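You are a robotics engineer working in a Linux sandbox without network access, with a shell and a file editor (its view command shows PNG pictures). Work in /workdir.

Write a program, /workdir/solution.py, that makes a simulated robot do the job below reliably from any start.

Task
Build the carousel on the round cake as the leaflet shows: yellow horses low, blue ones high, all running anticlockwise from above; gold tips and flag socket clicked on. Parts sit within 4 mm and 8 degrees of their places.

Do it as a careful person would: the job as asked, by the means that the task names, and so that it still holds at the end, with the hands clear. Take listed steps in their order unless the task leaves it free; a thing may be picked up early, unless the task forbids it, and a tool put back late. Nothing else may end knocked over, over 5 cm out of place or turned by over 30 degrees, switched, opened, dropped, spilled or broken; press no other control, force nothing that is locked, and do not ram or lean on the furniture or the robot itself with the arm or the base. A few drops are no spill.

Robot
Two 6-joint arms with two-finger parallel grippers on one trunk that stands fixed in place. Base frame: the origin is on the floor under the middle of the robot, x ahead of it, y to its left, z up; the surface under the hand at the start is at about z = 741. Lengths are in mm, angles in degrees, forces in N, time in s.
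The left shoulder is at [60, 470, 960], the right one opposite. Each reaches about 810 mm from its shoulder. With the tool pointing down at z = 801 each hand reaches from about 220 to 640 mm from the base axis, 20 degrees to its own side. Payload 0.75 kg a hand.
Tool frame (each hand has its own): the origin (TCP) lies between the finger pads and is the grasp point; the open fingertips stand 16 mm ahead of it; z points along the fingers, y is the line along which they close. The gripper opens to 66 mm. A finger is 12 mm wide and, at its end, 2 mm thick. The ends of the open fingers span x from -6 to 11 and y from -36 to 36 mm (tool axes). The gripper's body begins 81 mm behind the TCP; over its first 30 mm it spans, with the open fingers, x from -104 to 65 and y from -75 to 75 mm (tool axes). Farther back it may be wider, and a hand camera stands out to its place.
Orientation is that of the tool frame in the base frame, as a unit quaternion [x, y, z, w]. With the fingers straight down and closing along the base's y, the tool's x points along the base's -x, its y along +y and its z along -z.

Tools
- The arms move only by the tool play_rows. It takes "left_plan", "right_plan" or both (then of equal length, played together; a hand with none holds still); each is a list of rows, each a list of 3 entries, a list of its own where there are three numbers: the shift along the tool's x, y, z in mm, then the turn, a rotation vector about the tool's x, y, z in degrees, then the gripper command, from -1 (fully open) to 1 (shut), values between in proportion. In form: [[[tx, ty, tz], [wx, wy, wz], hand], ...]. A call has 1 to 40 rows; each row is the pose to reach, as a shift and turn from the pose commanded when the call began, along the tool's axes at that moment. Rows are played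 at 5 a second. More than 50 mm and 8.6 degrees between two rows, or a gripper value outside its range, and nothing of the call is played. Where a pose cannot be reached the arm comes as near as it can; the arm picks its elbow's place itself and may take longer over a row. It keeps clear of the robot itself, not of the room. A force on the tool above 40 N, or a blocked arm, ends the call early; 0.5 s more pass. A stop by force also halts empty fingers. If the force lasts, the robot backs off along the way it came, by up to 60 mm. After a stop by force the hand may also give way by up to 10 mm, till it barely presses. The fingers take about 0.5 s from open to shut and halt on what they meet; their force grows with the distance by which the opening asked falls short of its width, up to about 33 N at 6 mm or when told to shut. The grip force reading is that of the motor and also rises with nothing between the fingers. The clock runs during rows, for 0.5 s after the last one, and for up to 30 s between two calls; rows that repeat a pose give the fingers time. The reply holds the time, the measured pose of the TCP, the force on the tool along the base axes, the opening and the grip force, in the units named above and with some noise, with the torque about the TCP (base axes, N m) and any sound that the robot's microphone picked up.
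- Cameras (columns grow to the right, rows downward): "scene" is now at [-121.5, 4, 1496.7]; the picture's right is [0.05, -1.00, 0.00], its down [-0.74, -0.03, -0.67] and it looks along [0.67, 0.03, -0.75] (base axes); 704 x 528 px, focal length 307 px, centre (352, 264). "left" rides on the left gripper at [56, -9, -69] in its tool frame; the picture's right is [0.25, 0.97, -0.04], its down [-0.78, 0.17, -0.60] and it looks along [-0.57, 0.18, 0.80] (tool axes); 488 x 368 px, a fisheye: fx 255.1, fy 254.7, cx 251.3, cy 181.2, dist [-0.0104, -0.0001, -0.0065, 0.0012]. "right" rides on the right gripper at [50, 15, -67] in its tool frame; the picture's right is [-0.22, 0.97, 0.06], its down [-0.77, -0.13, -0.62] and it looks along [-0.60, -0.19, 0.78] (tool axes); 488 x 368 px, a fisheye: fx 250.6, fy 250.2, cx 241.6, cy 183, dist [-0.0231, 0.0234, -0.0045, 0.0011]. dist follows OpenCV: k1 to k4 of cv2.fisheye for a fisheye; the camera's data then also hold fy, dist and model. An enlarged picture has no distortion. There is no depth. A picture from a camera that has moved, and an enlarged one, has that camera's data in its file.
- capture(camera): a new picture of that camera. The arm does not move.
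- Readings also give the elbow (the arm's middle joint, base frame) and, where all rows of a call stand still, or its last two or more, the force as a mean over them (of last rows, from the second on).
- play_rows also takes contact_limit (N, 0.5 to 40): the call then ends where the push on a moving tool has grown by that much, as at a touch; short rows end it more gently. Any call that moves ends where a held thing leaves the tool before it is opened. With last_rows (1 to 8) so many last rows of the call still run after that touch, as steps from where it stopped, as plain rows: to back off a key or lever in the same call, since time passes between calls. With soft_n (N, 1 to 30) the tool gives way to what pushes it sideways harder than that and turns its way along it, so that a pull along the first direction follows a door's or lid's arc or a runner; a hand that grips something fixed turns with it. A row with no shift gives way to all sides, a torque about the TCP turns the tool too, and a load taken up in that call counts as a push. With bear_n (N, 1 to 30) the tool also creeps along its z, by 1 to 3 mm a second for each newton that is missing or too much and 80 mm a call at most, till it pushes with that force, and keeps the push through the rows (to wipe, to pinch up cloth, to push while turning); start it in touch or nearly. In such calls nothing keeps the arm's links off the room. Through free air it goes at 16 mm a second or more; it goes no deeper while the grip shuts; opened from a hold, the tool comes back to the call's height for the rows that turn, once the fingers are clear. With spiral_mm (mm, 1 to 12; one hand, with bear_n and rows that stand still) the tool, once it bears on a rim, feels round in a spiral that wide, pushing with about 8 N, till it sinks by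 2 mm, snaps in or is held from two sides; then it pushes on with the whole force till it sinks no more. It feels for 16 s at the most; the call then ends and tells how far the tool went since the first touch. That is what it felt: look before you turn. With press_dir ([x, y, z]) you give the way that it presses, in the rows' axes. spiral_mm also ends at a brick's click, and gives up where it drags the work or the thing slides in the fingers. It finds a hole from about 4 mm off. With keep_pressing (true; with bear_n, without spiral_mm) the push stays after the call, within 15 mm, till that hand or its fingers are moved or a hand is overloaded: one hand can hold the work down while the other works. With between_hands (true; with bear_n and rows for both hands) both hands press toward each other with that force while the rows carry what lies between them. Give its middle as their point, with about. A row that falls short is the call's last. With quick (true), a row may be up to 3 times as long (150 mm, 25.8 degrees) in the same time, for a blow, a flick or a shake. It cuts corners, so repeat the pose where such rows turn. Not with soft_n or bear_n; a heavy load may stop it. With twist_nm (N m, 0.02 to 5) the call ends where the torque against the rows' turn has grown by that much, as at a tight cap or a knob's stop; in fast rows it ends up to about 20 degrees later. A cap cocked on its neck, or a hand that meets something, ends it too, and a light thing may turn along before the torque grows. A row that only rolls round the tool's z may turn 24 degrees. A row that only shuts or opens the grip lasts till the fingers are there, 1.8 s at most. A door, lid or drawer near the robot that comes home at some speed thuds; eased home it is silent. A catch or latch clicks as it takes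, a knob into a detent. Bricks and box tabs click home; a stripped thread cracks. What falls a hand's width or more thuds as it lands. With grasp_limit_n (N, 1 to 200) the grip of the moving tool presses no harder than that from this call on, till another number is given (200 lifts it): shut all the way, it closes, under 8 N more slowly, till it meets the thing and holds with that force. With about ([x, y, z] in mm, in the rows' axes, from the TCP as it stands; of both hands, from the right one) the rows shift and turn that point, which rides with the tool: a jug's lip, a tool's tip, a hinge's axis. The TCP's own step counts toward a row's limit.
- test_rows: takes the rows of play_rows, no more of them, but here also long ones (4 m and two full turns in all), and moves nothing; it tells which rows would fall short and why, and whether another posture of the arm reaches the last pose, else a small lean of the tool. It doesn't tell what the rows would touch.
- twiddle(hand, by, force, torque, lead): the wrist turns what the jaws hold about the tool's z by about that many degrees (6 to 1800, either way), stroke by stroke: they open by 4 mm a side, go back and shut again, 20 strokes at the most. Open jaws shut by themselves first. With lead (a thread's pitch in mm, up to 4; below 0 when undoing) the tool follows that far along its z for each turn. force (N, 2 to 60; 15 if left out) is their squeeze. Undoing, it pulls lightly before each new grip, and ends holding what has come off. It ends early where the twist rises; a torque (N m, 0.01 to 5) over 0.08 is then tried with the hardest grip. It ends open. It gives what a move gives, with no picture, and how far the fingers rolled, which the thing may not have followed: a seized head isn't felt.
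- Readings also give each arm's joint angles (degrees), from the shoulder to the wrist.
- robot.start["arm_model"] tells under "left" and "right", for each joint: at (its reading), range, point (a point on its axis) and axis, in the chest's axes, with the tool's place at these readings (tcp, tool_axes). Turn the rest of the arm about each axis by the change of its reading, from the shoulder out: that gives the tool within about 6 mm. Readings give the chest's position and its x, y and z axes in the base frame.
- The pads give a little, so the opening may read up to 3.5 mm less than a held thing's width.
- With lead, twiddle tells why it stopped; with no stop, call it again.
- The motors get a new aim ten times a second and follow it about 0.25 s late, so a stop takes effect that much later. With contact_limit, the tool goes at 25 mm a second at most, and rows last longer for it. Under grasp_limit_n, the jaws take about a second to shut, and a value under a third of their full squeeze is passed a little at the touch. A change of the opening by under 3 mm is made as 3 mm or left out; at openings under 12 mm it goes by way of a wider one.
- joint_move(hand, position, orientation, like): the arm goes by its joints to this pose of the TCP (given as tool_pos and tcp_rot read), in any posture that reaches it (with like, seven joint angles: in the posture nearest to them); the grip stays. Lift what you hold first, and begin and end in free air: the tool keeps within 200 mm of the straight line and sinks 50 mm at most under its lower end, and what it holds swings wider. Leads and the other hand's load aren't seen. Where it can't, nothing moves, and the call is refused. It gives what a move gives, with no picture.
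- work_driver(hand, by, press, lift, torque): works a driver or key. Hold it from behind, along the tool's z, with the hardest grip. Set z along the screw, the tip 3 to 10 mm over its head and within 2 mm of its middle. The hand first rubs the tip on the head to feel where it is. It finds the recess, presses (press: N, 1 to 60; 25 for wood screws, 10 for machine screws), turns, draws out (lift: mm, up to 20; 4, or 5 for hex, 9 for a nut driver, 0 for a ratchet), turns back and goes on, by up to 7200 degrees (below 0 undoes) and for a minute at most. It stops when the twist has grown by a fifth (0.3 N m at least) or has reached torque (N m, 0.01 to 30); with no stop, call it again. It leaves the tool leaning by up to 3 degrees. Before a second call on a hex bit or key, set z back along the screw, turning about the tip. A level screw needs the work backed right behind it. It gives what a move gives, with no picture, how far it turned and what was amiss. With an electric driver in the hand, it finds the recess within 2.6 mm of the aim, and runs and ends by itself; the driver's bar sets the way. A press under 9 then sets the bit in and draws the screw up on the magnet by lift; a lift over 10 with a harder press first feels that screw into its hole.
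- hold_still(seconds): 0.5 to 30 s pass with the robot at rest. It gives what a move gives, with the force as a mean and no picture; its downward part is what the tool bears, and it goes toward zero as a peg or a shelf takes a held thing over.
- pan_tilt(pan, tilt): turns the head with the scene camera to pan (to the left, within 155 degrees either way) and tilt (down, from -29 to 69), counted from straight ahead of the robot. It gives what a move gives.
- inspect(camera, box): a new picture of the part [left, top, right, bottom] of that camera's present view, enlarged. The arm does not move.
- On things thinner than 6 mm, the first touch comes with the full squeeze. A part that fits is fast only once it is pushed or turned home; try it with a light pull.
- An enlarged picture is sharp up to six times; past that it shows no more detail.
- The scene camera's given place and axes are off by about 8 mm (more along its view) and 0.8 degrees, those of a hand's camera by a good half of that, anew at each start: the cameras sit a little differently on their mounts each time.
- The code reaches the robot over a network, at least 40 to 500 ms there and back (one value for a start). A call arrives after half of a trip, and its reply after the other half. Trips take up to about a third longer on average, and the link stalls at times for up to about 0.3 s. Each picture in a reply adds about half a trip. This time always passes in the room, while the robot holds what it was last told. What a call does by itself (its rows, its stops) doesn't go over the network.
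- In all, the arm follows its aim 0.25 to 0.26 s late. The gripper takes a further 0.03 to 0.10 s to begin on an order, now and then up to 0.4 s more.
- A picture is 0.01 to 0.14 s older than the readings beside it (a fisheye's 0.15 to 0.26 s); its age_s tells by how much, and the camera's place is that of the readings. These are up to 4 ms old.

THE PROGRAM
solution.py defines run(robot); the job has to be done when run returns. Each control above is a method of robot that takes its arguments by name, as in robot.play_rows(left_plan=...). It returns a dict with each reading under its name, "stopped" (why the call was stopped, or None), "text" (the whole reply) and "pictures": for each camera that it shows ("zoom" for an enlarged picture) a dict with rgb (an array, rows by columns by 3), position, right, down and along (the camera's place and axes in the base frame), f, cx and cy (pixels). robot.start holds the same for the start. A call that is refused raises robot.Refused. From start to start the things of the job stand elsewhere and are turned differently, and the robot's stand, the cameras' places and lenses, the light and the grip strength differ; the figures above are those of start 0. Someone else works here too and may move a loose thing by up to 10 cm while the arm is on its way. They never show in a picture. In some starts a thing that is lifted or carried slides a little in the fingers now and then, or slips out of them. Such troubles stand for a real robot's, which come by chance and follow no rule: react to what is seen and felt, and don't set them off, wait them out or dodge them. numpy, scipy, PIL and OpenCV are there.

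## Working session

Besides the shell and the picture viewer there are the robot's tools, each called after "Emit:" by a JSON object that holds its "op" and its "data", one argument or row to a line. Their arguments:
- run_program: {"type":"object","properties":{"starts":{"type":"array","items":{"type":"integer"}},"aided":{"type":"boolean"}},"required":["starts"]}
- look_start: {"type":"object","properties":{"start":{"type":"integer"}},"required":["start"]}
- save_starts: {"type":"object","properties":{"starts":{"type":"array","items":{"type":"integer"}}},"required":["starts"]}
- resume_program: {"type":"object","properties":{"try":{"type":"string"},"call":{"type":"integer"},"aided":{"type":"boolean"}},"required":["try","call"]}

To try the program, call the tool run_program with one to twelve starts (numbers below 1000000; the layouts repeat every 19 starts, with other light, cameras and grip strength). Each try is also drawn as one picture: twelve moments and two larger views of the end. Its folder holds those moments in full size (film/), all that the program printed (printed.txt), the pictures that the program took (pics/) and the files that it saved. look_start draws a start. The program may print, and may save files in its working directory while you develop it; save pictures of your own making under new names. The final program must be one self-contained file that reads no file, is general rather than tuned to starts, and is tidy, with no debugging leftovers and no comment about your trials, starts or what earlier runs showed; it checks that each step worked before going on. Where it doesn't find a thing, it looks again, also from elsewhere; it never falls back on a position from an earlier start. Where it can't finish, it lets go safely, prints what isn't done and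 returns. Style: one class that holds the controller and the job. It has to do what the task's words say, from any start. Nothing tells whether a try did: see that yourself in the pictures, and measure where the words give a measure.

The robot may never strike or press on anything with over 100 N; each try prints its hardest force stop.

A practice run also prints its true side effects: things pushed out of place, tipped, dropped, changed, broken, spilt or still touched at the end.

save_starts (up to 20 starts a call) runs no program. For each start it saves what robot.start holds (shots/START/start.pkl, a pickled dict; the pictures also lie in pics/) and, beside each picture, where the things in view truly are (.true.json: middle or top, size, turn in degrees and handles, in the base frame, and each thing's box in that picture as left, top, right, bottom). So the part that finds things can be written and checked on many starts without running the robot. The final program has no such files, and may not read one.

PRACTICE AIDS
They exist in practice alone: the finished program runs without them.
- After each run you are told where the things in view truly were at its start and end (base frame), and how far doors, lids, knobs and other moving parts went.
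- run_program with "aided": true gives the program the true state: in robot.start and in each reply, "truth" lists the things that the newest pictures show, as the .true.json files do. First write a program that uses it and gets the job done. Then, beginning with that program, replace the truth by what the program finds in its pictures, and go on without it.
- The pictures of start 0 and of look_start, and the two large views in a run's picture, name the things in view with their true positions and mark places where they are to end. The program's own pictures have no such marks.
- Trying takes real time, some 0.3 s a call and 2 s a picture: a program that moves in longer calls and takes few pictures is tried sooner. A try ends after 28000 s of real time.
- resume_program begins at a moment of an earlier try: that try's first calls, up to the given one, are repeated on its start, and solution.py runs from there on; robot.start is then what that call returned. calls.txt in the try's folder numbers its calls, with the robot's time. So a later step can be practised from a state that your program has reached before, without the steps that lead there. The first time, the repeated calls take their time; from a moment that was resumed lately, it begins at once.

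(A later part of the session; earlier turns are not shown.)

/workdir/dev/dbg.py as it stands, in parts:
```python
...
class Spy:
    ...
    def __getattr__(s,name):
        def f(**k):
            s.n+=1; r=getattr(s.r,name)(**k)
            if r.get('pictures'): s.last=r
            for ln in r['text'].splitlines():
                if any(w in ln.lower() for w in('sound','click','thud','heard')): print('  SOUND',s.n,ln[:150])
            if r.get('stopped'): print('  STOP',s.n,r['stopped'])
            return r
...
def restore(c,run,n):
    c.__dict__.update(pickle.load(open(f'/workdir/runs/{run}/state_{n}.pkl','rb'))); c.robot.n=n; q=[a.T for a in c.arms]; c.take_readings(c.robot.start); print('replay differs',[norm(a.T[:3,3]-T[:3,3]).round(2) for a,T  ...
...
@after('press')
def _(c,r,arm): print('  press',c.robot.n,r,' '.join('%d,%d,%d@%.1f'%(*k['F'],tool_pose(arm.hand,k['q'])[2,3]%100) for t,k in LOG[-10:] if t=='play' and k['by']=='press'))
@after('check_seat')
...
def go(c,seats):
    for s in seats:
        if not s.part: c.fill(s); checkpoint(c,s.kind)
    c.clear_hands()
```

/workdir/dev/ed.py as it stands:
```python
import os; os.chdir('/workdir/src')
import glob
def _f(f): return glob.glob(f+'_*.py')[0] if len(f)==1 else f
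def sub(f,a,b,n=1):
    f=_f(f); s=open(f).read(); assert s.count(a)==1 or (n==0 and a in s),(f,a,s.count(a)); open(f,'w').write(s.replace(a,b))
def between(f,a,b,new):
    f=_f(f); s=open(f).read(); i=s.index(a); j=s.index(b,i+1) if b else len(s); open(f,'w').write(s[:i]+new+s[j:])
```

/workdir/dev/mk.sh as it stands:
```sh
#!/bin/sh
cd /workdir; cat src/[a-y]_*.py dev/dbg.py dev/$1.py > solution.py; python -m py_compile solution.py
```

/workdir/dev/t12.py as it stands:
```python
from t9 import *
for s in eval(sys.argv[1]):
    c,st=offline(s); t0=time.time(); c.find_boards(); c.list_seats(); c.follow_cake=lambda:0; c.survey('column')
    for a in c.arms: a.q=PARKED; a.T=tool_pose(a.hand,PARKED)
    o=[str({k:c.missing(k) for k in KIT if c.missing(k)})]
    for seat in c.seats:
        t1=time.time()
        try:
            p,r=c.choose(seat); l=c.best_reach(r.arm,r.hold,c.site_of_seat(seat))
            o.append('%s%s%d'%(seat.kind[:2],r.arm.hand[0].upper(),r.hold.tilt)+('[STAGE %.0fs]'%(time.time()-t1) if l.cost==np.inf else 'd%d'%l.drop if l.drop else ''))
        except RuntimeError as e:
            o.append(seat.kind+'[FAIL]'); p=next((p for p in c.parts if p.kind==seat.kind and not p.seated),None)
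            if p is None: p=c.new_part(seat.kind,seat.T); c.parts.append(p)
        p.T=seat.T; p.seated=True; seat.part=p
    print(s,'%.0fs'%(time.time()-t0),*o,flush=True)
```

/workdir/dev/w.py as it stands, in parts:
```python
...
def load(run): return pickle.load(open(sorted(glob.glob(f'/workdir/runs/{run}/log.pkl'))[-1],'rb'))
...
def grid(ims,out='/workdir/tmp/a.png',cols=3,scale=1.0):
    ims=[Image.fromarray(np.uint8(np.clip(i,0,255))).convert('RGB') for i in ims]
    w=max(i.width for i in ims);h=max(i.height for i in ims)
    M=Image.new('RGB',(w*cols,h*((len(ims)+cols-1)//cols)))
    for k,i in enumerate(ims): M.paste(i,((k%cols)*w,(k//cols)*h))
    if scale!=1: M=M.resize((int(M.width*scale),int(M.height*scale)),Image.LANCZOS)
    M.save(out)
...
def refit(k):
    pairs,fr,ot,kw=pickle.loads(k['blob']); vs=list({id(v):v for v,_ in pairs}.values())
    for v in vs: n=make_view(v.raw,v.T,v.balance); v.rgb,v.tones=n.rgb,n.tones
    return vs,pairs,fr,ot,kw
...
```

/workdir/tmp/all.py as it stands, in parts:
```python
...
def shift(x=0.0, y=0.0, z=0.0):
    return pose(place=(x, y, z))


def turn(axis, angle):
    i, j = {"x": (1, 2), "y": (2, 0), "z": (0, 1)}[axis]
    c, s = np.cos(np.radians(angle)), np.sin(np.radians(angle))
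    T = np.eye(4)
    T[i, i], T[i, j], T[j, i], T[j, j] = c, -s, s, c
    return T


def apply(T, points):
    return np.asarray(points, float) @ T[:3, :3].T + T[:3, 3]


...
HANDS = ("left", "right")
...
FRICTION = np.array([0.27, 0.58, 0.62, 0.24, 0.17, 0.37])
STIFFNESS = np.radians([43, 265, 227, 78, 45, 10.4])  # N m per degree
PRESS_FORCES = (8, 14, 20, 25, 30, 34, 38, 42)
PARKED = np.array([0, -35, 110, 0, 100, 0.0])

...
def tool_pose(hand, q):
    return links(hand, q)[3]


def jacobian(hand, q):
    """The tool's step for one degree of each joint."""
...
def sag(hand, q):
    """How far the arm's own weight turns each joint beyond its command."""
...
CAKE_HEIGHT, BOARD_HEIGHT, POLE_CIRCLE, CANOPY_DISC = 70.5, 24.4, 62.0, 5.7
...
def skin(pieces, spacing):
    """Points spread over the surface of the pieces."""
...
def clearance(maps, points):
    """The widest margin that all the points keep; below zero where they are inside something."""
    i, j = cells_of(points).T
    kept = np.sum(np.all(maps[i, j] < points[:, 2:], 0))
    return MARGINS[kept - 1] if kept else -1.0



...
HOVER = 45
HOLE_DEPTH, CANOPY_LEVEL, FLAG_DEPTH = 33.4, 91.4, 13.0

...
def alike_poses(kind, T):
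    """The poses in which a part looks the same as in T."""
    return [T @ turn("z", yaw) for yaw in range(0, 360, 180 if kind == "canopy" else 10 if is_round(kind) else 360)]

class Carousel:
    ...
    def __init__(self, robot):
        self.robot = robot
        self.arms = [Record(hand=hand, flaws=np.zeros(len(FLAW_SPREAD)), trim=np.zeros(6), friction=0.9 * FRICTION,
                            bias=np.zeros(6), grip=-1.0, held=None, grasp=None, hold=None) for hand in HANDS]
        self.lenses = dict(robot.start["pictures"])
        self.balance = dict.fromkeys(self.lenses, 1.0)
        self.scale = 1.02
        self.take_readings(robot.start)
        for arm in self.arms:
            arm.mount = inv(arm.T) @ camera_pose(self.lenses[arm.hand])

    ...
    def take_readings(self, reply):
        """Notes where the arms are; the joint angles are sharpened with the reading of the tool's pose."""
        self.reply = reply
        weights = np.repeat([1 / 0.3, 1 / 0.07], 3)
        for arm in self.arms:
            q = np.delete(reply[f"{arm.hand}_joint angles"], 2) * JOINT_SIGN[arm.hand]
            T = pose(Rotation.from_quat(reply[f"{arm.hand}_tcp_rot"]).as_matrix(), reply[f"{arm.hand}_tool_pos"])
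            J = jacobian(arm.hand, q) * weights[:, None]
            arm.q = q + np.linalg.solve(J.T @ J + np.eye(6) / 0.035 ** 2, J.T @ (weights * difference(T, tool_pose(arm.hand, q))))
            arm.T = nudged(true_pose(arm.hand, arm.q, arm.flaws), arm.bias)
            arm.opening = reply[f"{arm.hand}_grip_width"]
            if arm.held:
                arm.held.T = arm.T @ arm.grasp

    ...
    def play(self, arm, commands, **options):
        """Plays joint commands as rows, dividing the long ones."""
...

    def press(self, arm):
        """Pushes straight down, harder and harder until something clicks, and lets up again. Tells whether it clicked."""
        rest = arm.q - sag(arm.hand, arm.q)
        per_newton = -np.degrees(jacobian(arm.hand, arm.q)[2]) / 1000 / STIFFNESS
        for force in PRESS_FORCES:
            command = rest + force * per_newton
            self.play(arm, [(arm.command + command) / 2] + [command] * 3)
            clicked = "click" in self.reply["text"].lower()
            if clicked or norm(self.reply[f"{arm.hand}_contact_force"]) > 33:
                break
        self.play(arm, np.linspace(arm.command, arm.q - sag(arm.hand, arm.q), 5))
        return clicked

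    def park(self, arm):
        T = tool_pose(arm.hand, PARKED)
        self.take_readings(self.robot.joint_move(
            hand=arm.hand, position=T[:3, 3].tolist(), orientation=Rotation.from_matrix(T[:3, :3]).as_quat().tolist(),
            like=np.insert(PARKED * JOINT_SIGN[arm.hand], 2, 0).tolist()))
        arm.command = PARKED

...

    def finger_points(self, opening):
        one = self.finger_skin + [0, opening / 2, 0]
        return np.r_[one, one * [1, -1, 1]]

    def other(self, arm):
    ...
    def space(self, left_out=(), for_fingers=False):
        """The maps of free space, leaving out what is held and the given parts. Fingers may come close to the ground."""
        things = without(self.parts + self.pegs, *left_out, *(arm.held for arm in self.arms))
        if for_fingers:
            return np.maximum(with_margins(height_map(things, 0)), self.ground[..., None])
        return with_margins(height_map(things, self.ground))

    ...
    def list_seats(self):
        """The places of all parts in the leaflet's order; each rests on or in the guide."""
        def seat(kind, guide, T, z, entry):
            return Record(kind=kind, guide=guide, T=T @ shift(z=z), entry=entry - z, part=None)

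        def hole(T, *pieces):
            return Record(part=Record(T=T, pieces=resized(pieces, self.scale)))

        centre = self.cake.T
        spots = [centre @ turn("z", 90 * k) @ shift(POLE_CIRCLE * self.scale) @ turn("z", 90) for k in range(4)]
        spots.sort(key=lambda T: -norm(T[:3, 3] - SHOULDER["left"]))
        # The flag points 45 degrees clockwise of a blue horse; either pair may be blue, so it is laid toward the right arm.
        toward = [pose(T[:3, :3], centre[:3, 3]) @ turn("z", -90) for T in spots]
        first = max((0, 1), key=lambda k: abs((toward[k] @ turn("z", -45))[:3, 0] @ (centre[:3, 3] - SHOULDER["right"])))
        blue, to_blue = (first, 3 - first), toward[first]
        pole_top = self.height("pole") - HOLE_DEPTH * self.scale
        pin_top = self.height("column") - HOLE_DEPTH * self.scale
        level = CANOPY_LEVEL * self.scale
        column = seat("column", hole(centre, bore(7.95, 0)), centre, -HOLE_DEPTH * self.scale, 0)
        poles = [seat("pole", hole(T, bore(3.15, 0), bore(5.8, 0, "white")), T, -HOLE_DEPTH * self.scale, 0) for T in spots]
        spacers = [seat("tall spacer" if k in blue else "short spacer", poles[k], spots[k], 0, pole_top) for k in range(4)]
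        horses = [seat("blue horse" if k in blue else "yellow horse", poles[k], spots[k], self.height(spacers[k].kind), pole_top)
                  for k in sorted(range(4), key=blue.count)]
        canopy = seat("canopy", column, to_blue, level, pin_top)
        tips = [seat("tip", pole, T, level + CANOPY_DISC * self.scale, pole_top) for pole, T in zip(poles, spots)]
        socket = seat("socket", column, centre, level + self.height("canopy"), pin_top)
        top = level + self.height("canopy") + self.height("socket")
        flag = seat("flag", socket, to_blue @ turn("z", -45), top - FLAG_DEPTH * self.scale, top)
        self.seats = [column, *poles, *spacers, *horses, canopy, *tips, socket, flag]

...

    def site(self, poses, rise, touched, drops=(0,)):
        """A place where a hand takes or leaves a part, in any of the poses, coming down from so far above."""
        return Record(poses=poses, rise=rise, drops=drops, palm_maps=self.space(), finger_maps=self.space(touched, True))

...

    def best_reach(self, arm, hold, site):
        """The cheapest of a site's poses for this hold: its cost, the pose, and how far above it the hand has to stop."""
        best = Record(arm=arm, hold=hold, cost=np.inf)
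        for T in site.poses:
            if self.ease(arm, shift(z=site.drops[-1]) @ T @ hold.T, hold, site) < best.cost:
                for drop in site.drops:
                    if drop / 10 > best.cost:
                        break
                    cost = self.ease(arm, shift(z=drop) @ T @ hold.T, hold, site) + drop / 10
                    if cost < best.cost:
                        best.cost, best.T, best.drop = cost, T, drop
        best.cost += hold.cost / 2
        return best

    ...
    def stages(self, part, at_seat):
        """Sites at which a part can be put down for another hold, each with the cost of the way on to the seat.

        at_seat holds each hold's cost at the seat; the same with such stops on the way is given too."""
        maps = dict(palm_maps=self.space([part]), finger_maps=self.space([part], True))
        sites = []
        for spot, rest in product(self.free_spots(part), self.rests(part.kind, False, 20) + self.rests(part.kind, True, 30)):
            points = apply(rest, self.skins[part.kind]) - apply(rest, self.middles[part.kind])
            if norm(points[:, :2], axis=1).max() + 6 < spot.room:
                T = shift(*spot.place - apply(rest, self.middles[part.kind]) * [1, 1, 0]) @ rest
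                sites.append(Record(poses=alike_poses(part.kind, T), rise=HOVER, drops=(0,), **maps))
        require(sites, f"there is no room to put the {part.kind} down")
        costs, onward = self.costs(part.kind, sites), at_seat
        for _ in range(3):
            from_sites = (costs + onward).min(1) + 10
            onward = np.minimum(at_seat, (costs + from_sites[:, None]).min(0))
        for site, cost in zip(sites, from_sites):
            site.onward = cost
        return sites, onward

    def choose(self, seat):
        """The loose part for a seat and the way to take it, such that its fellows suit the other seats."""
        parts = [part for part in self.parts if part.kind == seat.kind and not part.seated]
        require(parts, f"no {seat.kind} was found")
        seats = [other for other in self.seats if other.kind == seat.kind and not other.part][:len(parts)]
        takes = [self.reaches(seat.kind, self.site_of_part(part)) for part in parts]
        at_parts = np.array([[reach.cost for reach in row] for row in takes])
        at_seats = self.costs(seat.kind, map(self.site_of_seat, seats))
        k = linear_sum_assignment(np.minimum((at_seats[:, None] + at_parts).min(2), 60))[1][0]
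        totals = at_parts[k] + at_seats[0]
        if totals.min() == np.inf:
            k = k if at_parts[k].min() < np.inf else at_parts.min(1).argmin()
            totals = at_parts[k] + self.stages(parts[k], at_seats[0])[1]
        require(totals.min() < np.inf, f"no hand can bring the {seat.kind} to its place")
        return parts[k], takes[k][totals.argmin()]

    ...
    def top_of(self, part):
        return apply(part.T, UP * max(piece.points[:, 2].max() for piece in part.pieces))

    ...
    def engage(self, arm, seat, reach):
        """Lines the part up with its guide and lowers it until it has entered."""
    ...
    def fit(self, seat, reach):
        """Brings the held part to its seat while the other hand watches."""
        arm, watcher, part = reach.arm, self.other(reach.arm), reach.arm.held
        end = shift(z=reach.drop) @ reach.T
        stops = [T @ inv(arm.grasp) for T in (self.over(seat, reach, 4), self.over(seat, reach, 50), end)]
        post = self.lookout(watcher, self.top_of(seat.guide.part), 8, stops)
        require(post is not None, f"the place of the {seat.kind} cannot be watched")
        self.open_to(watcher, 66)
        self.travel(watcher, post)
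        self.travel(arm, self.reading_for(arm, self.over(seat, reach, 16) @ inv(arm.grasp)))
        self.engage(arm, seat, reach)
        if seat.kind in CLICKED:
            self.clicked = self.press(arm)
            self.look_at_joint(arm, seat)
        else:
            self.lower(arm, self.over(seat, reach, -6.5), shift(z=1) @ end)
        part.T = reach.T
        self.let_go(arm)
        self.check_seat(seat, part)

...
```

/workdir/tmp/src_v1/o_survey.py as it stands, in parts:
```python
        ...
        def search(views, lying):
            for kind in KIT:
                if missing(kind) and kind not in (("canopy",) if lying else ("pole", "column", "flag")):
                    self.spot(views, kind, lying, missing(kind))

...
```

View /workdir/tmp/a.png

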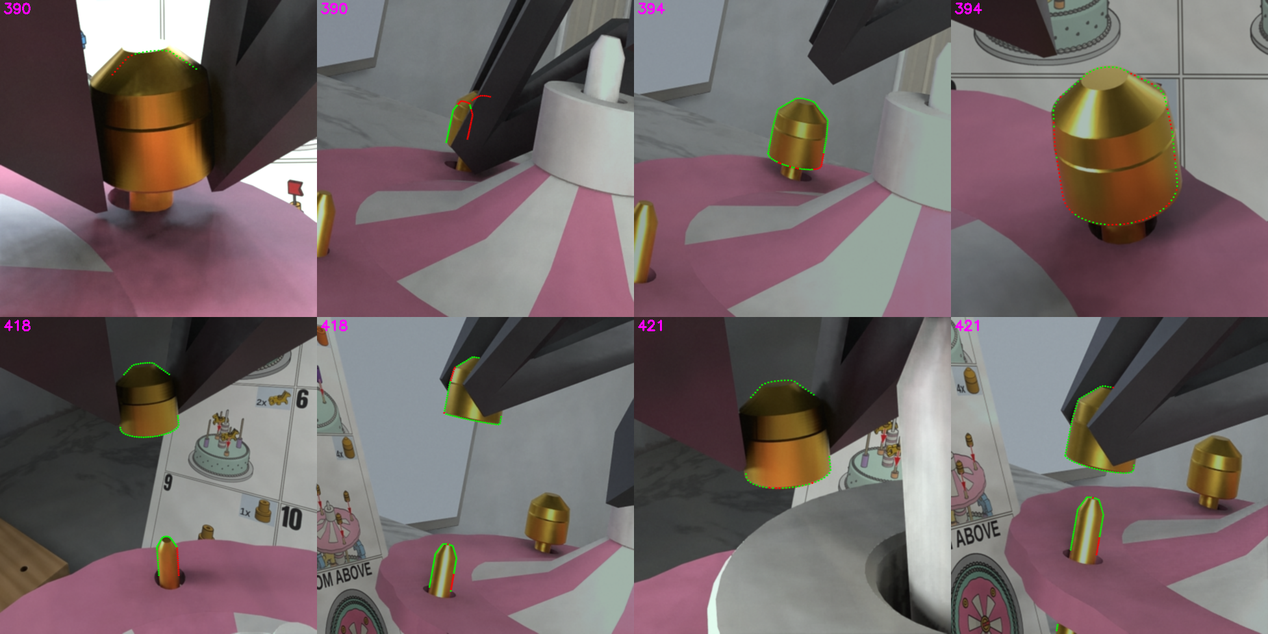

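```bash
cd /workdir/dev; cat > pl.py <<'E'
from w import *
L=load(sys.argv[1]); a,b=int(sys.argv[2]),int(sys.argv[3])
for t,k in L:
    if t=='play' and a<=k['n']<=b: print(k['n'],k['h'][0],k['by'],tool_pose(k['h'],k['q'])[:3,3].round(1),(k['q']-k['cmd'][-1]-sag(k['h'],k['q'])).round(1),k['w'],k['F'], *( [k['q'].round()] if len(sys.argv)>4 else []))
E
python pl.py 025_start27 414 440 q; python -c "
from w import *
L=load('025_start27')
for t,k in L:
    if t=='fit' and k['n'] in(418,421,424,427,430):
        vs,pairs,fr,ot,kw=refit(k); print(k['n'],[p[1].T[:3,3] for p in pairs[::2]],[v.T[:3,3] for v in vs],[o.T[:3,3] for o in ot if getattr(o,'kind','')=='column'])
"
```

```text
414 l open_to [ 243.4  470.9 1117.1] [ 0.4 -0.2 -0.4 -0.1 -0.   0.4] 65.8 [-0.4, 1.4, 3.3] [  0. -35. 110.  -0. 100.   0.]
415 l glide [541.  148.1 966.1] [ 0.2 -0.8  0.2  0.4  0.2 -0.6] 65.8 [-8.6, 4.0, 1.6] [-21.  26.  89. -65.  44.  91.]
416 r glide [559.   21.9 954.4] [-0.  -0.9  0.2  0.5 -0.4 -0.7] 14.0 [5.2, 3.4, 3.0] [45. 50. 40. -2. 48.  5.]
419 r step [559.4  20.5 928.5] [-0.1 -1.3  0.7  0.1 -0.8 -0.1] 14.0 [3.4, 2.7, 3.1] [45. 50. 46. -3. 42.  6.]
422 r step [560.1  20.9 929.1] [ 0.4 -1.   0.6 -0.3 -0.8  0.4] 14.0 [-5.1, -4.4, -0.3] [45. 50. 46. -3. 42.  5.]
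425 r step [560.7  20.1 928.8] [ 0.4 -1.2  0.9 -0.3 -1.1  0.3] 14.0 [0.9, 2.8, 3.2] [45. 50. 46. -2. 42.  5.]
428 r step [558.9  18.7 922.8] [ 0.  -0.7  0.1  0.2  0.  -0.2] 14.0 [-12.9, -14.3, -1.0] [45. 50. 46. -2. 43.  5.]
431 r step [561.4  18.4 924.1] [-0.3  0.8 -0.2 -0.3 -0.2  0.1] 14.0 [15.9, 14.7, -0.9] [45. 49. 48. -4. 39.  6.]
434 r step [560.1  18.8 925.6] [ 0.3 -0.9  0.6 -0.2 -0.4  0.1] 14.0 [-12.6, -11.5, -1.0] [45. 50. 47. -2. 41.  5.]
437 r step [560.8  20.5 919.4] [ 0.4 -1.  -0.8 -0.2  0.1  0.3] 14.0 [-0.1, 2.2, 4.2] [45. 50. 48. -2. 39.  5.]
440 r step [561.   20.3 926.5] [ 0.4  0.5  0.3 -0.2 -0.4  0.3] 14.0 [-3.6, -1.1, -3.9] [44. 50. 46. -1. 42.  4.]
418 [array([564.55,  37.36, 942.88]), array([561.35,  38.83, 768.13])] [array([492.13,  -6.  , 974.02]), array([505.3 , 222.59, 954.04])] [array([517.77,  -3.2 , 766.58])]
421 [array([564.2 ,  35.9 , 917.14]), array([561.36,  38.91, 768.04])] [array([491.37,  -6.95, 947.27]), array([505.77, 222.95, 954.52])] [array([517.77,  -3.2 , 766.58])]
424 [array([565.28,  36.17, 917.76]), array([561.33,  38.98, 768.02])] [array([492.31,  -7.08, 947.77]), array([505.64, 223.36, 954.6 ])] [array([517.77,  -3.2 , 766.58])]
427 [array([565.81,  35.21, 917.66]), array([561.32,  39.08, 767.96])] [array([492.95,  -8.21, 947.99]), array([505.57, 223.53, 954.77])] [array([517.77,  -3.2 , 766.58])]
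430 [array([563.87,  33.47, 911.32]), array([561.38,  39.11, 767.95])] [array([491.43,  -9.47, 943.49]), array([505.41, 223.7 , 954.82])] [array([517.77,  -3.2 , 766.58])]
```

```bash
cd /workdir/dev; python -c "
from w import *
L=load('025_start27')
for t,k in L:
    if t=='fit' and k['n'] in(421,424,427,430,436,445,451):
        vs,pairs,fr,ot,kw=refit(k); col=[o for o in ot if getattr(o,'kind','')=='column'][0]; H=ot[-1].T
        print(k['n'],apply(inv(H)@col.T,[(0,0,179.6),(0,0,166.6)]).ravel(),'hands',cdist(apply(H,skin(ot[-1].pieces,8)),apply(ot[-2].T,skin(ot[-2].pieces,8))).min())
"; ls ../runs/025_start27/film; grep -E '^(421|427|451|486) ' ../runs/025_start27/calls.txt
```

```text
421 [ 31.2    2.57 -46.21  40.38   2.58 -37.02] hands 84.23148175026739
424 [ 32.     3.25 -46.3   41.22   3.21 -37.14] hands 85.07563103162748
427 [ 31.92   4.45 -46.02  41.11   4.39 -36.83] hands 86.28400400631223
430 [ 26.99   4.41 -48.21  35.98   4.31 -38.82] hands 85.98395429241464
436 [ 28.95   5.63 -46.33  38.15   5.53 -37.15] hands 88.54536170931668
445 [ 31.48   7.23 -46.98  40.54   7.22 -37.66] hands 88.47724701163177
451 [ 29.24   7.46 -47.97  38.28   7.54 -38.63] hands 88.96580758820679
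00_375s.png
01_396s.png
02_442s.png
03_468s.png
04_495s.png
05_522s.png
06_580s.png
07_612s.png
08_644s.png
09_679s.png
10_754s.png
11_769s.png
421 621.0 s inspect
427 625.1 s inspect
451 641.9 s inspect
486 685.8 s inspect
```

```bash
cd /workdir/dev; python -c "
from w import *
for run in ('021_start27','024_start27','025_start27'):
  L=load(run)
  for h in HANDS:
    R=[(k['n'],k['q']-k['cmd'][-1]-sag(h,k['q'])) for t,k in L if t=='play' and k['h']==h and k['by'] in('step','glide')]
    r=np.array([x for _,x in R]); print(run,h,len(r),r.mean(0),r.std(0),[(n,round(float(x[4]),1)) for n,x in R if abs(x[4])>.65][:30])
"; python pl.py 025_start27 443 510 | awk 'NR%2==1' | cut -c1-100
```

```text
021_start27 left 67 [-0.02 -0.33 -0.26 -0.04  0.02  0.15] [0.26 0.82 0.55 0.44 0.36 0.63] [(429, 0.7), (442, -2.0)]
021_start27 right 7 [ 0.36  2.93 -8.29 -3.75  4.46  4.4 ] [ 1.09  8.32 19.73  8.67 10.81 10.42] [(439, 30.9)]
024_start27 left 21 [-0.1  -0.16 -0.35  0.06  0.08 -0.1 ] [0.32 0.53 0.59 0.24 0.27 0.55] []
024_start27 right 89 [-0.03 -0.1  -0.1  -0.02 -0.07 -0.06] [0.33 0.79 0.53 0.22 0.29 0.38] [(499, 0.7), (503, -0.7)]
025_start27 left 8 [-0.08 -0.3  -0.14  0.15  0.05 -0.21] [0.41 0.46 0.29 0.22 0.2  0.54] []
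025_start27 right 56 [ 0.1  -0.08 -0.13  0.   -0.11 -0.03] [0.32 0.85 0.51 0.29 0.36 0.42] [(419, -0.8), (422, -0.8), (425, -1.1), (487, -1.1)]
443 r step [561.9  19.3 928. ] [ 0.1 -0.7 -0.3  0.4  0.2  0. ] 14.0 [-15.1, -12.7, -1.6]
449 r step [562.1  17.6 927.6] [ 0.7  1.2 -1.  -0.6  0.4  0.6] 14.0 [15.1, 17.2, -0.6]
457 r step [564.7  14.1 941.3] [ 0.1  1.2 -0.3 -0.3 -0.   0.2] 14.0 [2.8, 4.0, -5.1]
460 r glide [ 242.8 -469.  1119.8] [ 0.5  0.3 -0.4 -0.1 -0.4  0.2] 14.0 [3.5, 1.9, 4.0]
463 l glide [573.5 129.4 985.9] [ 0.1 -0.6 -0.1  0.1  0.3 -0.6] 65.8 [-14.3, 5.4, -1.6]
469 r step [560.2  19.1 927.1] [-0.4 -1.1  0.6 -0.1 -0.1 -0.5] 14.0 [-12.2, -12.8, -0.9]
475 r step [559.1  19.3 924.2] [-0.3  0.6 -0.1  0.1 -0.1 -0.5] 14.0 [15.9, 15.2, -1.6]
481 r step [560.2  19.5 924.6] [-0.5  0.8 -0.7  0.5  0.4 -0.9] 14.0 [5.0, 3.6, -2.4]
487 r step [561.6  19.3 927.4] [ 0.2 -1.3  1.4  0.1 -1.1 -0.1] 14.0 [-12.5, -12.4, -0.5]
493 r step [560.6  15.3 925.1] [ 0.4  0.9 -0.5  0.3  0.1 -0.5] 14.0 [15.4, 16.2, -1.5]
499 r step [561.5  12.9 925.3] [ 0.4  1.  -0.4 -0.2 -0.4  0. ] 14.0 [15.6, 16.0, -1.2]
505 r step [559.9  13.6 928.3] [-0.1  1.1 -0.9  0.6 -0.1 -0.8] 14.0 [13.7, 15.2, -1.2]
509 r step [560.7   8.5 917.7] [-0.4 -0.7 -0.7  0.3 -0.  -0.3] 14.0 [2.9, 1.9, 3.8]
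```

```bash
cd /workdir/dev; python -c "
from w import *
im=np.array(Image.open('../runs/025_start27/film.png').convert('RGB')); print(im.shape)
grid([im[600:]],cols=1,scale=.8)"
```

```text
(1000, 1280, 3)
```

View /workdir/tmp/a.png

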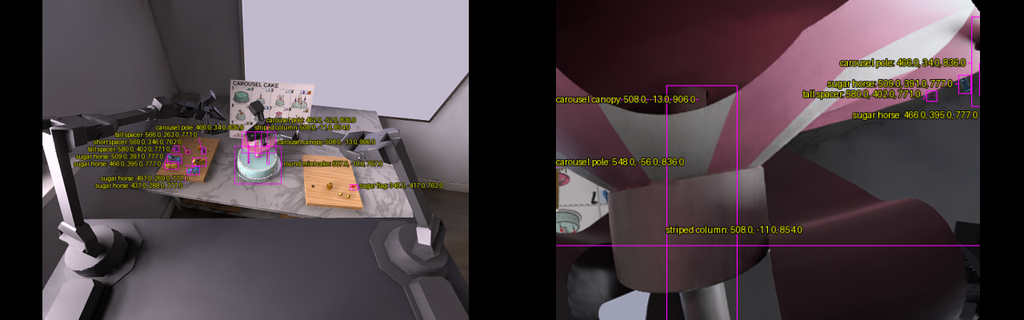

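```bash
cd /workdir/dev; python -c "
from w import *
import re
X=[];Y=[]
for run in ('022_start27','025_start27'):
  P=[k for t,k in load(run) if t=='play' and k['by'] in('press','experiment')]
  def tq(k):
    m=re.search(k['h']+r'_mean force: (\[.*\])',k['text']); F=eval(m.group(1)) if m else k['F']
    J=jacobian(k['h'],k['q']); return np.degrees(J[:3].T@F)/1000+J[3:].T@k['M']
  rs=lambda k:k['q']-k['cmd'][-1]-sag(k['h'],k['q'])
  groups=[]
  for k in P:
    if groups and k['n']==groups[-1][-1]['n']+1: groups[-1].append(k)
    else: groups.append([k])
  for g in groups:
    x=np.array([rs(k) for k in g]); y=np.array([tq(k) for k in g]); xm=x-x.mean(0); ym=y-y.mean(0)
    K=(ym*ym).sum(0)/(xm*ym).sum(0); print(run,g[0]['h'],len(g),np.degrees(K).round(),'off',(x.mean(0)-y.mean(0)/K),'range',np.ptp(y,axis=0).round(1))
for t,k in load('025_start27'):
  if t=='play' and 374<=k['n']<=384: print(k['n'],k['q'],k['cmd'][-1],tq(k))
"
```

```text
022_start27 left 12 [ 65. 227. 234. 145.  77.  16.] off [-1.05 -0.32 -0.18 -1.24  0.29  1.29] range [ 8.8 10.9  9.5  0.2  4.5  0.2]
022_start27 left 12 [  74.  228.  314.   58.   87. 5875.] off [ 0.2  -0.22 -0.19  0.19  0.08 -0.16] range [10.4 10.4  8.2  2.4  3.5  0.4]
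022_start27 right 12 [  78.  236.  188.  139.   96. -599.] off [ 0.1  -0.29  0.04 -0.53 -0.04  0.02] range [12.  11.4  5.9  1.1  4.   0.4]
025_start27 right 9 [1335.  221.  240.   62.  116. -118.] off [ 0.12 -0.12  0.18 -0.12 -0.35  0.16] range [ 1.2 19.6 12.5  2.1  2.9  0.1]
025_start27 right 8 [2420.  241.  264.   39.  107.   30.] off [ 0.07 -0.24 -0.51  0.01 -0.5   0.05] range [ 0.8 22.8 16.1  0.6  6.3  0.3]
025_start27 right 9 [-3895.   214.   233.    42.   108.   -69.] off [ 0.07  0.   -0.08  0.04 -0.34  0.16] range [ 0.9 20.5 13.3  0.8  4.6  0.2]
374 [ 45.22  41.3   59.9  -24.78  50.29  45.42] [ 44.88  39.22  59.26 -24.61  50.57  45.11] [ 1.76  0.52 -3.21  0.02 -2.88  0.06]
377 [ 45.2   41.31  61.42 -25.91  48.62  46.79] [ 45.19  40.97  60.8  -25.98  48.46  46.9 ] [-0.5  -2.09 -0.66 -0.27  0.21 -0.07]
380 [ 45.2   41.28  61.98 -26.1   48.6   46.91] [ 45.2   41.03  61.51 -25.78  49.2   46.79] [ 0.72 -3.92 -3.76 -0.44 -1.72 -0.01]
381 [ 45.21  41.31  62.   -25.99  49.59  47.  ] [ 45.2   41.85  62.1  -25.5   49.83  46.79] [-0.06 -5.81 -3.29 -0.63 -0.48 -0.01]
382 [ 45.22  41.62  62.12 -25.71  49.71  46.9 ] [ 45.2   42.67  62.7  -25.22  50.47  46.79] [ 0.3  -8.73 -6.15 -0.91 -1.75  0.07]
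383 [ 45.3   41.6   62.19 -26.    49.89  46.92] [ 45.2   43.36  63.19 -24.98  50.99  46.79] [  0.25 -11.71  -8.03  -1.24  -2.28   0.05]
384 [ 45.32  41.5   62.3  -25.8   50.09  46.9 ] [ 45.2   44.05  63.69 -24.75  51.52  46.79] [  0.71 -14.46  -9.76  -1.4   -2.67   0.09]
```

```bash
cd /workdir/dev; python - <<'E'
from ed import *
sub('a','np.radians([43, 265, 227, 78, 45, 10.4])','np.radians([70, 228, 235, 50, 95, 10])')
sub('a','PRESS_FORCES = (8, 14, 20, 25, 30, 34, 38, 42)\n','')
between('m','    def press(','    def park(','''    def press(self, arm):
        """Pushes straight down, harder and harder until something clicks, and lets up again."""
        start, J, across = arm.q, jacobian(arm.hand, arm.q)[:3], np.zeros(2)
        for force in range(6, 34, 3):
            if self.clicked or norm(self.reply[f"{arm.hand}_contact_force"]) > 35:
                break
            across = np.clip(across - 0.8 * J[:2] @ (arm.q - start), -5, 5)
            command = start - sag(arm.hand, start) + np.degrees([*across, -force] @ J) / 1000 / STIFFNESS
            self.play(arm, [(arm.command + command) / 2] + [command] * 3)
        self.play(arm, np.linspace(arm.command, arm.q - sag(arm.hand, arm.q), 5))

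''')
sub('m','''        self.reply = reply
''','''        self.reply = reply
        self.clicked |= any(sound in str(reply.get("heard")) for sound in ("snap", "click"))
''')
sub('m','''        self.scale = 1.02
''','''        self.scale, self.clicked = 1.02, False
''')
sub('p','seat("tip", pole, T, level + CANOPY_DISC * self.scale, pole_top)','seat("tip", pole, T, pole_top - TIP_DEPTH * self.scale, pole_top)')
sub('f','HOLE_DEPTH, CANOPY_LEVEL, FLAG_DEPTH = 33.4, 91.4, 13.0','HOLE_DEPTH, CANOPY_LEVEL, TIP_DEPTH, FLAG_DEPTH = 33.4, 91.4, 9.0, 13.0')
sub('n','''        return np.r_[one, one * [1, -1, 1]]
''','''        return np.r_[one, one * [1, -1, 1], self.finger_skin[self.finger_skin[:, 2] < -20][::3] * [1, 0, 1]]
''')
sub('n','''    def finger_points(self, opening):
''','''    def finger_points(self, opening):
        """Points on both fingers, and in the gap between their roots."""
''')
between('p','    def site(','    def best_reach','''    def site(self, poses, rise, touched, drops=(0,), mouth=None):
        """A place where a hand takes or leaves a part, in any of the poses, coming down from so far above."""
        return Record(poses=poses, rise=rise, drops=drops, mouth=mouth, palm_maps=self.space(), finger_maps=self.space(touched, True))

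    def site_of_part(self, part):
        return self.site(alike_poses(part.kind, part.T), HOVER, [part])

    def site_of_seat(self, seat):
        poses = alike_poses(seat.kind, seat.T) + [seat.T @ turn("z", 180)] * (seat.kind == "flag")
        drops = np.arange(0, seat.entry - 12, 6) if seat.kind.split()[-1] in ("spacer", "horse") else (0,)
        return self.site(poses, seat.entry + 15, [seat.guide.part], drops, self.top_of(seat.guide.part))

    def is_blind(self, arm, T, site):
        """Whether something hides the site's mouth from the hand's camera, on the way down to the pose T."""
        eye = (shift(z=site.rise - 15) @ T @ arm.mount)[:3, 3]
        return site.mouth is not None and clearance(site.finger_maps, np.linspace(site.mouth, eye, 30)[6:]) < 3

''')
sub('p','''                    if cost < best.cost:
                        best.cost, best.T''','''                    if cost < best.cost:
                        cost += 20 * self.is_blind(arm, T @ hold.T, site)
                    if cost < best.cost:
                        best.cost, best.T''')
sub('p','rise=HOVER, drops=(0,), **maps','rise=HOVER, drops=(0,), mouth=None, **maps')
sub('p','if totals.min() == np.inf:','if totals.min() > 20:')
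sub('q','''            self.clicked = self.press(arm)
''','''            self.press(arm)
''')
sub('q','''        self.engage(arm, seat, reach)
''','''        self.clicked = False
        self.engage(arm, seat, reach)
''')
E
sed -i "s/print('  press',c.robot.n,r,/print('  press',c.robot.n,c.clicked,/; s/('sound','click','thud','heard')/('sound','heard')/" dbg.py
cat > x9.py <<'E'
def experiment(c):
    c.clicked=False; restore(c,'024_start27',347); Spy.log=1
    go(c,c.seats[13:])
E
sh mk.sh x9; (python t12.py 'range(19,38)' > ../tmp/o1 2>&1 &) 
```

```text
(no output)
```

Emit:
{"op": "resume_program", "data": {
  "try": "024_start27",
  "call": 347,
  "aided": true
}}

```text
start 27: the program ran to its end; ended at 1035 s after 320 calls; force stops 0; side effects: none; picture: runs/026_start27/film.png
truly, at the start (base frame, mm): round mint cake middle [510.0, -9.0, 769.0], turned 178.0 degrees; striped column middle [361.0, -254.0, 825.0], turned 87.0 degrees; carousel pole middle [671.0, 396.0, 807.0], turned -99.0 degrees; short spacer middle [569.0, 346.0, 762.0], turned 170.0 degrees; sugar horse middle [466.0, 395.0, 777.0], turned -94.0 degrees; carousel pole middle [663.0, 337.0, 807.0], turned -72.0 degrees; tall spacer middle [580.0, 402.0, 771.0], turned 155.0 degrees; sugar horse middle [509.0, 391.0, 777.0], turned 79.0 degrees; carousel pole middle [654.0, 282.0, 807.0], turned -65.0 degrees; short spacer middle [594.0, 288.0, 762.0], turned -141.0 degrees; sugar horse middle [491.0, 269.0, 777.0], turned 119.0 degrees; carousel pole middle [639.0, 228.0, 807.0], turned -90.0 degrees; tall spacer middle [566.0, 263.0, 771.0], turned -178.0 degrees; sugar horse middle [437.0, 288.0, 777.0], turned -84.0 degrees; carousel canopy middle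 [471.0, -336.0, 776.0], turned -79.0 degrees; sugar flag middle [345.0, -417.0, 762.0], turned -83.0 degrees
truly, at the end (base frame, mm): round mint cake middle [511.0, -9.0, 769.0], turned 178.0 degrees; striped column middle [510.0, -9.0, 857.0], turned 155.0 degrees; carousel pole middle [552.0, -55.0, 839.0], turned -104.0 degrees; short spacer middle [569.0, 346.0, 762.0], turned 170.0 degrees; sugar horse middle [466.0, 395.0, 777.0], turned -94.0 degrees; carousel pole middle [556.0, 32.0, 839.0], turned -70.0 degrees; tall spacer middle [580.0, 402.0, 771.0], turned 155.0 degrees; sugar horse middle [509.0, 391.0, 777.0], turned 79.0 degrees; carousel pole middle [465.0, -51.0, 839.0], turned -75.0 degrees; sugar horse middle [491.0, 269.0, 777.0], turned 119.0 degrees; carousel pole middle [470.0, 35.0, 839.0], turned -175.0 degrees; tall spacer middle [566.0, 263.0, 771.0], turned -178.0 degrees; sugar horse middle [437.0, 288.0, 777.0], turned -84.0 degrees; carousel canopy middle [511.0, -10.0, 912.0], turned -93.0 degrees; sugar flag middle [511.0, -5.0, 976.0], turned 85.0 degrees; pole tip middle [471.0, 34.0, 909.0], turned 175.0 degrees
p right cost 2.1 tilt 15 at [ 326. -357.  755.] cpu 1.2
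 took 483 14.0 [-1.1 -0.2  2.   0.6  1.6 -0.6]
  j 488 [ 0.2 -3.6 16.6] [-0.6 -0.7] [0.7 1.  0.5 0.9]
  j 491 [ 1.4 -0.7  6.4] [ 0.3 -0. ] [0.6 0.9 0.1 1. ]
  j 494 [ 0.2 -0.7  6.2] [0.  0.1] [0.6 0.9 0.6 1. ]
  j 497 [-0.1  0.3 -3.2] [-0.1 -0. ] [0.6 0.8 0.  1. ]
  SOUND 502 heard: snap
  press 503 True 5,3,5@23.5 -7,-8,4@21.9 -7,-6,6@20.0 -1,0,9@18.7 -3,-2,9@14.9 2,3,0@16.1
  j 505 [ -0.4  -0.3 -11.7] [1.4 3.2] [0.5 0.7 0.  0. ]
  end 509 [ 0.4  0.3  2.9  0.7 -0.3  0. ] [0.6 0.1] []
CHECKPOINT tip 509 757.1
== 516 tip right cost 1.6 tilt 38 at [ 308. -251.  755.] cpu 0.6
 took 527 14.0 [-1.9 -0.3  1.1  0.3 -0.5  0.3]
  j 532 [-1.1 -0.8 19.2] [1.1 1.2] [0.9 0.8 0.8 1. ]
  j 535 [0.2 1.4 6.2] [-0.1 -2.3] [0.7 0.8 0.7 1. ]
  j 538 [0.7 1.2 9.2] [-0.7 -0.3] [0.8 0.9 0.8 0.9]
  j 541 [0.3 0.6 7.8] [-1.2  0.8] [0.7 0.9 0.7 1. ]
  j 544 [ 0.4 -0.1  5.5] [0.8 0.8] [0.7 0.9 0.7 1. ]
  j 547 [-1.3  0.8 -3.3] [0.8 1.3] [0.7 0.7 0.  0.9]
  SOUND 550 heard: snap
  press 551 True 2,3,4@17.7 -2,-4,5@15.0 0,0,8@10.5 -1,-1,-2@11.4
  j 553 [ -1.5   1.1 -10.2] [1.8 1.1] [0.9 0.7 0.  0.8]
  end 557 [ 0.6 -1.1  3.2  1.3  0.3 -0. ] [0.5 0.8] []
CHECKPOINT tip 557 829.5
== 565 socket right cost 1.6 tilt 38 at [ 363. -318.  755.] cpu 0.6
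 took 576 15.8 [ 0.2 -0.3 -0.  -0.4  0.9  0.5]
  j 581 [-0.1  2.5 17.3] [-0.5 -0.3] [0.9 0.8 1.  1. ]
  j 584 [1.2 1.3 6.6] [-0.5  0. ] [0.9 1.  1.  1. ]
  j 587 [0.6 0.7 3.7] [-0.3 -0. ] [0.8 1.  1.  1. ]
  j 590 [0.6 0.4 5.8] [-0.4 -0.2] [0.9 1.  0.9 1. ]
  j 593 [ 0.2 -0.1 -4.9] [-0.1 -0.3] [0.8 1.  0.  0. ]
  SOUND 600 heard: snap
  press 601 True -7,-7,0@64.0 -9,-9,2@62.8 -1,-1,7@61.2 -1,-1,8@60.3 -1,-2,9@59.5 2,2,14@59.2 -1,-1,20@62.8 -2,-3,-1@63.1
  j 603 [ -0.4   0.3 -10.8] [0.3 0.8] [0.8 1.  0.  0. ]
  end 607 [ 0.3  0.4  0.9 -0.1 -0.3  0. ] [1.  0.8] []
CHECKPOINT socket 607 903.1
== 614 flag right cost 1.7 tilt 44 at [ 354. -408.  736.] cpu 0.3
 took 626 4.0 [-0.3  0.3  0.4  0.9 -3.2 -0.2]
flag: the right arm did not arrive; trying again
flag: the right arm did not arrive; trying again
  j 646 [ 5.6  5.1 18.3] [-1.4  0.7] [1.  0.8 0.7 0.6]
  j 649 [-1.8 -2.9  4.8] [-0.3 -0.3] [1.  0.7 0.1 0.7]
  j 652 [-2.8  1.1  6.3] [-0.1 -0.4] [1.  0.7 0.7 0.7]
  j 655 [0.1 0.7 6.7] [-0.  -0.4] [1.  0.7 0.7 0.6]
  j 658 [ 0.9  0.7 -4.9] [-0.7 -0.1] [0.9 0.8 0.8 0.5]
  end 663 [-0.7  0.2  0.3 -3.2 -1.1 -1.5] [0.7 0.9] ([511.0, -5.0, 976.0], 4, 85.0, [949.0, 1003.0])
CHECKPOINT flag 663 1021.4
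```

```bash
cd /workdir/dev; head -50 ../runs/026_start27/printed.txt | cut -c1-130| grep -v CHECK | head -42; python pl.py 026_start27 627 657 q | cut -c1-150; cat ../tmp/o1 | sed -E 's/ (co|po|ca|so|fl|ta|sh|ye|bl|ti)[LR]-?[0-9]+\b( |$)/ /g;s/ (co|po|ca|so|fl|ta|sh|ye|bl|ti)[LR]-?[0-9]+( |$)/ /g'
```

```text
replay differs [np.float64(0.05), np.float64(0.23)]
== 354 tip right cost 2.2 tilt 38 at [ 296. -275.  755.] cpu 2.1
 took 365 13.8 [-2.2 -0.1 -0.1 -0.4 -0.1  0.8]
  j 370 [ 4.1 -1.5 19.5] [-0.4  1.6] [0.7 1.  0.7 0.9]
  j 373 [0.8 0.9 5.2] [0.  0.6] [0.7 0.9 0.6 0.9]
  j 376 [0.7 0.6 4.6] [ 0.3 -0.3] [0.7 0.9 0.6 0.9]
  j 379 [ 1.1 -0.2  5.3] [-0.2 -0.4] [0.7 0.9 0.9 0.9]
  j 382 [ 0.2 -0.7  5.6] [0.  0.3] [0.8 0.9 0.9 0.9]
  j 385 [ 0.1 -0.4 -1. ] [-0.3 -0. ] [0.6 0.8 0.6 0.9]
  SOUND 391 heard: snap
  press 392 True 2,0,3@21.1 -1,0,5@17.6 -4,-4,7@15.7 0,-1,10@13.9 -2,-1,12@12.4 4,4,13@8.5 0,-1,0@10.1
  j 394 [  0.3  -1.6 -12. ] [-0.   0.2] [0.6 0.8 0.  0. ]
  end 398 [-0.1  0.2  3.3  0.8 -0.1  0. ] [0.8 0.6] []
== 406 tip right cost 2.2 tilt 32 at [ 315. -387.  755.] cpu 3.6
 took 417 14.0 [-1.1 -0.3  0.2 -0.2 -1.1  0.2]
== 428 tip left cost 2.6 tilt 44 at [ 383. -141.  731.] cpu 1.8
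 took 439 13.8 [ 1.5  0.4 -0.8 -0.5 -2.2 -0.1]
  j 444 [ 1.3 -1.8 17. ] [ 2.5 -1.6] [1.  0.7 0.7 0.7]
  j 447 [-0.5  0.1  1.1] [ 0.7 -0.8] [0.9 0.4 0.7 0.7]
  j 450 [-0.1  0.3 -2.7] [0.5 0.5] [0.9 0.5 0.8 0.5]
  SOUND 456 heard: snap
  press 457 True -1,0,4@22.7 -3,3,6@21.9 -4,5,9@20.1 0,0,10@18.8 1,-1,13@17.6 -5,3,13@13.2 0,0,0@15.6
  j 459 [ -0.2   2.2 -11.4] [ 1.5 -0.3] [0.9 0.4 0.  0. ]
  end 463 [ 0.7  0.2  2.7 -0.8  0.9  0. ] [0.6 0.4] []
== 471 tip right cost 2.1 tilt 15 at [ 326. -357.  755.] cpu 1.2
 took 483 14.0 [-1.1 -0.2  2.   0.6  1.6 -0.6]
  j 488 [ 0.2 -3.6 16.6] [-0.6 -0.7] [0.7 1.  0.5 0.9]
  j 491 [ 1.4 -0.7  6.4] [ 0.3 -0. ] [0.6 0.9 0.1 1. ]
  j 494 [ 0.2 -0.7  6.2] [0.  0.1] [0.6 0.9 0.6 1. ]
  j 497 [-0.1  0.3 -3.2] [-0.1 -0. ] [0.6 0.8 0.  1. ]
  SOUND 502 heard: snap
  press 503 True 5,3,5@23.5 -7,-8,4@21.9 -7,-6,6@20.0 -1,0,9@18.7 -3,-2,9@14.9 2,3,0@16.1
  j 505 [ -0.4  -0.3 -11.7] [1.4 3.2] [0.5 0.7 0.  0. ]
  end 509 [ 0.4  0.3  2.9  0.7 -0.3  0. ] [0.6 0.1] []
== 516 tip right cost 1.6 tilt 38 at [ 308. -251.  755.] cpu 0.6
 took 527 14.0 [-1.9 -0.3  1.1  0.3 -0.5  0.3]
  j 532 [-1.1 -0.8 19.2] [1.1 1.2] [0.9 0.8 0.8 1. ]
  j 535 [0.2 1.4 6.2] [-0.1 -2.3] [0.7 0.8 0.7 1. ]
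  j 538 [0.7 1.2 9.2] [-0.7 -0.3] [0.8 0.9 0.8 0.9]
  j 541 [0.3 0.6 7.8] [-1.2  0.8] [0.7 0.9 0.7 1. ]
  j 544 [ 0.4 -0.1  5.5] [0.8 0.8] [0.7 0.9 0.7 1. ]
  j 547 [-1.3  0.8 -3.3] [0.8 1.3] [0.7 0.7 0.  0.9]
627 l open_to [ 244.   469.8 1117.6] [-0.2 -0.1 -0.5  0.1 -0.1 -0.1] 65.5 [0.6, -0.3, 2.8] [ -0. -35. 110.   0. 100.  -0.]
628 l glide [ 458.5   45.7 1010.3] [-0.1 -0.9  0.5  0.4  0.1 -0.3] 65.5 [-4.8, 8.1, 2.1] [-53.  17.  94.  50.  24. -60.]
630 r glide [ 516.4  -18.5 1035.2] [-0.1 -3.1  4.8  0.  -1.9 -1.3] 4.0 [-3.8, -2.0, 1.1] [ 35.  55.  15.  33.  86. -48.]
631 l glide [ 241.9  469.3 1120. ] [-0.5  0.3 -0.6  0.1 -0.  -0.5] 65.5 [4.0, -1.6, 4.6] [ -0. -35. 110.  -0. 100.  -0.]
633 r glide [ 242.7 -471.6 1118.2] [-0.2  0.3 -0.1  0.2 -0.5 -0.9] 4.0 [4.3, 0.8, 4.2] [ -1. -36. 110.   0. 100.  -1.]
635 l open_to [ 243.5  469.7 1117.4] [-0.1 -0.3 -0.4  0.  -0.1 -0.1] 65.5 [-0.4, -0.3, 1.9] [ -0. -35. 110.   0. 100.  -0.]
636 l glide [ 460.9   46.6 1010.9] [ 0.1 -0.8  0.4  0.4 -0.1  0.1] 65.5 [-4.1, 6.7, 1.5] [-53.  17.  93.  50.  23. -60.]
637 r glide [ 513.1  -13.6 1034. ] [ 0.  -2.7  4.4  0.1 -2.  -1.5] 4.0 [-6.3, -5.5, 0.1] [ 35.  55.  15.  33.  85. -49.]
638 l glide [ 243.2  470.  1118.3] [-0.2  0.4 -0.3  0.  -0.5 -0.2] 65.5 [3.6, -2.0, 4.1] [  0. -35. 110.  -0. 100.   0.]
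640 r glide [ 243.2 -470.  1120.2] [ 0.4  0.5 -0.6  0.1 -0.3 -0.3] 3.8 [4.2, 1.4, 4.7] [  0. -36. 110.   0. 100.   0.]
642 l open_to [ 243.2  470.  1116.5] [ 0.1 -0.1 -0.3 -0.1 -0.  -0. ] 65.5 [0.3, -0.1, 1.9] [  0. -35. 110.  -0. 100.  -0.]
643 l glide [ 458.7   46.1 1010.7] [ 0.1 -1.   0.4 -1.1  0.   1.2] 65.5 [-5.4, 7.4, 1.4] [-53.  17.  94.  48.  23. -59.]
644 r glide [ 513.5  -15.3 1035.8] [-0.1 -2.6  3.7 -0.1 -1.4 -0.6] 3.8 [-4.7, -3.7, 0.6] [ 35.  55.  14.  33.  86. -48.]
647 r step [ 508.9  -20.6 1023.2] [ 0.3  0.5  0.3  0.2 -0.4 -0.2] 3.8 [18.8, 13.6, 4.3] [ 35.  45.  36.  35.  75. -53.]
650 r step [ 510.8  -18.  1025.1] [-0.4 -1.   0.9  0.3 -0.4 -0.4] 3.8 [-16.4, -12.7, -5.9] [ 35.  47.  33.  35.  77. -52.]
653 r step [ 513.8  -18.5 1025.7] [ 0.3 -0.8  0.3  0.3 -0.3 -0.1] 3.8 [-0.5, 0.7, 1.3] [ 35.  48.  31.  35.  77. -51.]
656 r step [ 514.5  -18.3 1012.5] [-0.2  0.7 -0.2  0.  -0.2  0.3] 3.8 [19.7, 13.4, 4.2] [ 35.  47.  35.  35.  75. -53.]
19 37s {} poL38 taL50d54 yeL15 blL32[STAGE 6s] tiL44 flR56
20 35s {} poL38 shL32[STAGE 3s] yeL32[STAGE 4s] caR38 tiR38 
21 37s {} poL38 shL38d48 yeL56d42 caR38 tiR38 
22 35s {} poL38 taL44d102 yeL25 blue horse[FAIL] tiR32 flR38
23 46s {} poL38 taL38[STAGE 4s] yeL56 yeL32d24 blL32[STAGE 6s] blL15[STAGE 6s] tiR25 tip[FAIL] 
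24 36s {} poL38 shL38d48 yeL15[STAGE 4s] caR44 tip[FAIL] 
25 38s {} poL38 taL38[STAGE 4s] shR50[STAGE 3s] yeL38d24 blL15[STAGE 5s] tiL44 flR38
26 38s {} poL38 shL32d96 yeL32[STAGE 6s] yeL32d12 tiR44 soR38 
27 39s {} pole[FAIL] taL44[STAGE 3s] yeL32d12 yeL38d30 blL38[STAGE 5s] blL44[STAGE 5s] tiR32 
28 39s {} poL38 taL38 blL25 blue horse[FAIL] tiL44 
29 36s {} poL38 taL64d90 yeL-30d12 yeL25d18 blL38[STAGE 6s] blL32d6 tiR50 
30 39s {'yellow horse': 1} pole[FAIL] taL38[STAGE 4s] yeL38d30 yellow horse[FAIL] blL32[STAGE 6s] tiR32 flR38
31 39s {} poL38 taL44d42 yeL25d12 blue horse[FAIL] tiR44 flR38
32 37s {} poL38 shL50d102 yeL32[STAGE 5s] yeL25d12 blL56d6 tiR38 flR38
33 37s {} poL38 taL38d90 shR56d78 yeL25d12 yeL32d12 blL32[STAGE 5s] tiL15 flR38
34 38s {} pole[FAIL] taL44[STAGE 3s] yeL56 yeL44d36 blL50[STAGE 5s] blL44[STAGE 5s] tiR38[STAGE 4s] flR64
35 40s {} poL38 taL44d42 yeL25d12 yeL25d12 blL38[STAGE 6s] tiR38 flR38
36 40s {} poL38 taL44d54 yeL25d12 blL64d6 tiR44 tip[FAIL] 
37 43s {} poL38 shL32[STAGE 3s] taL64d48 yeL25[STAGE 6s] yeL32[STAGE 5s] blL56d6 tiR38 flR38
```

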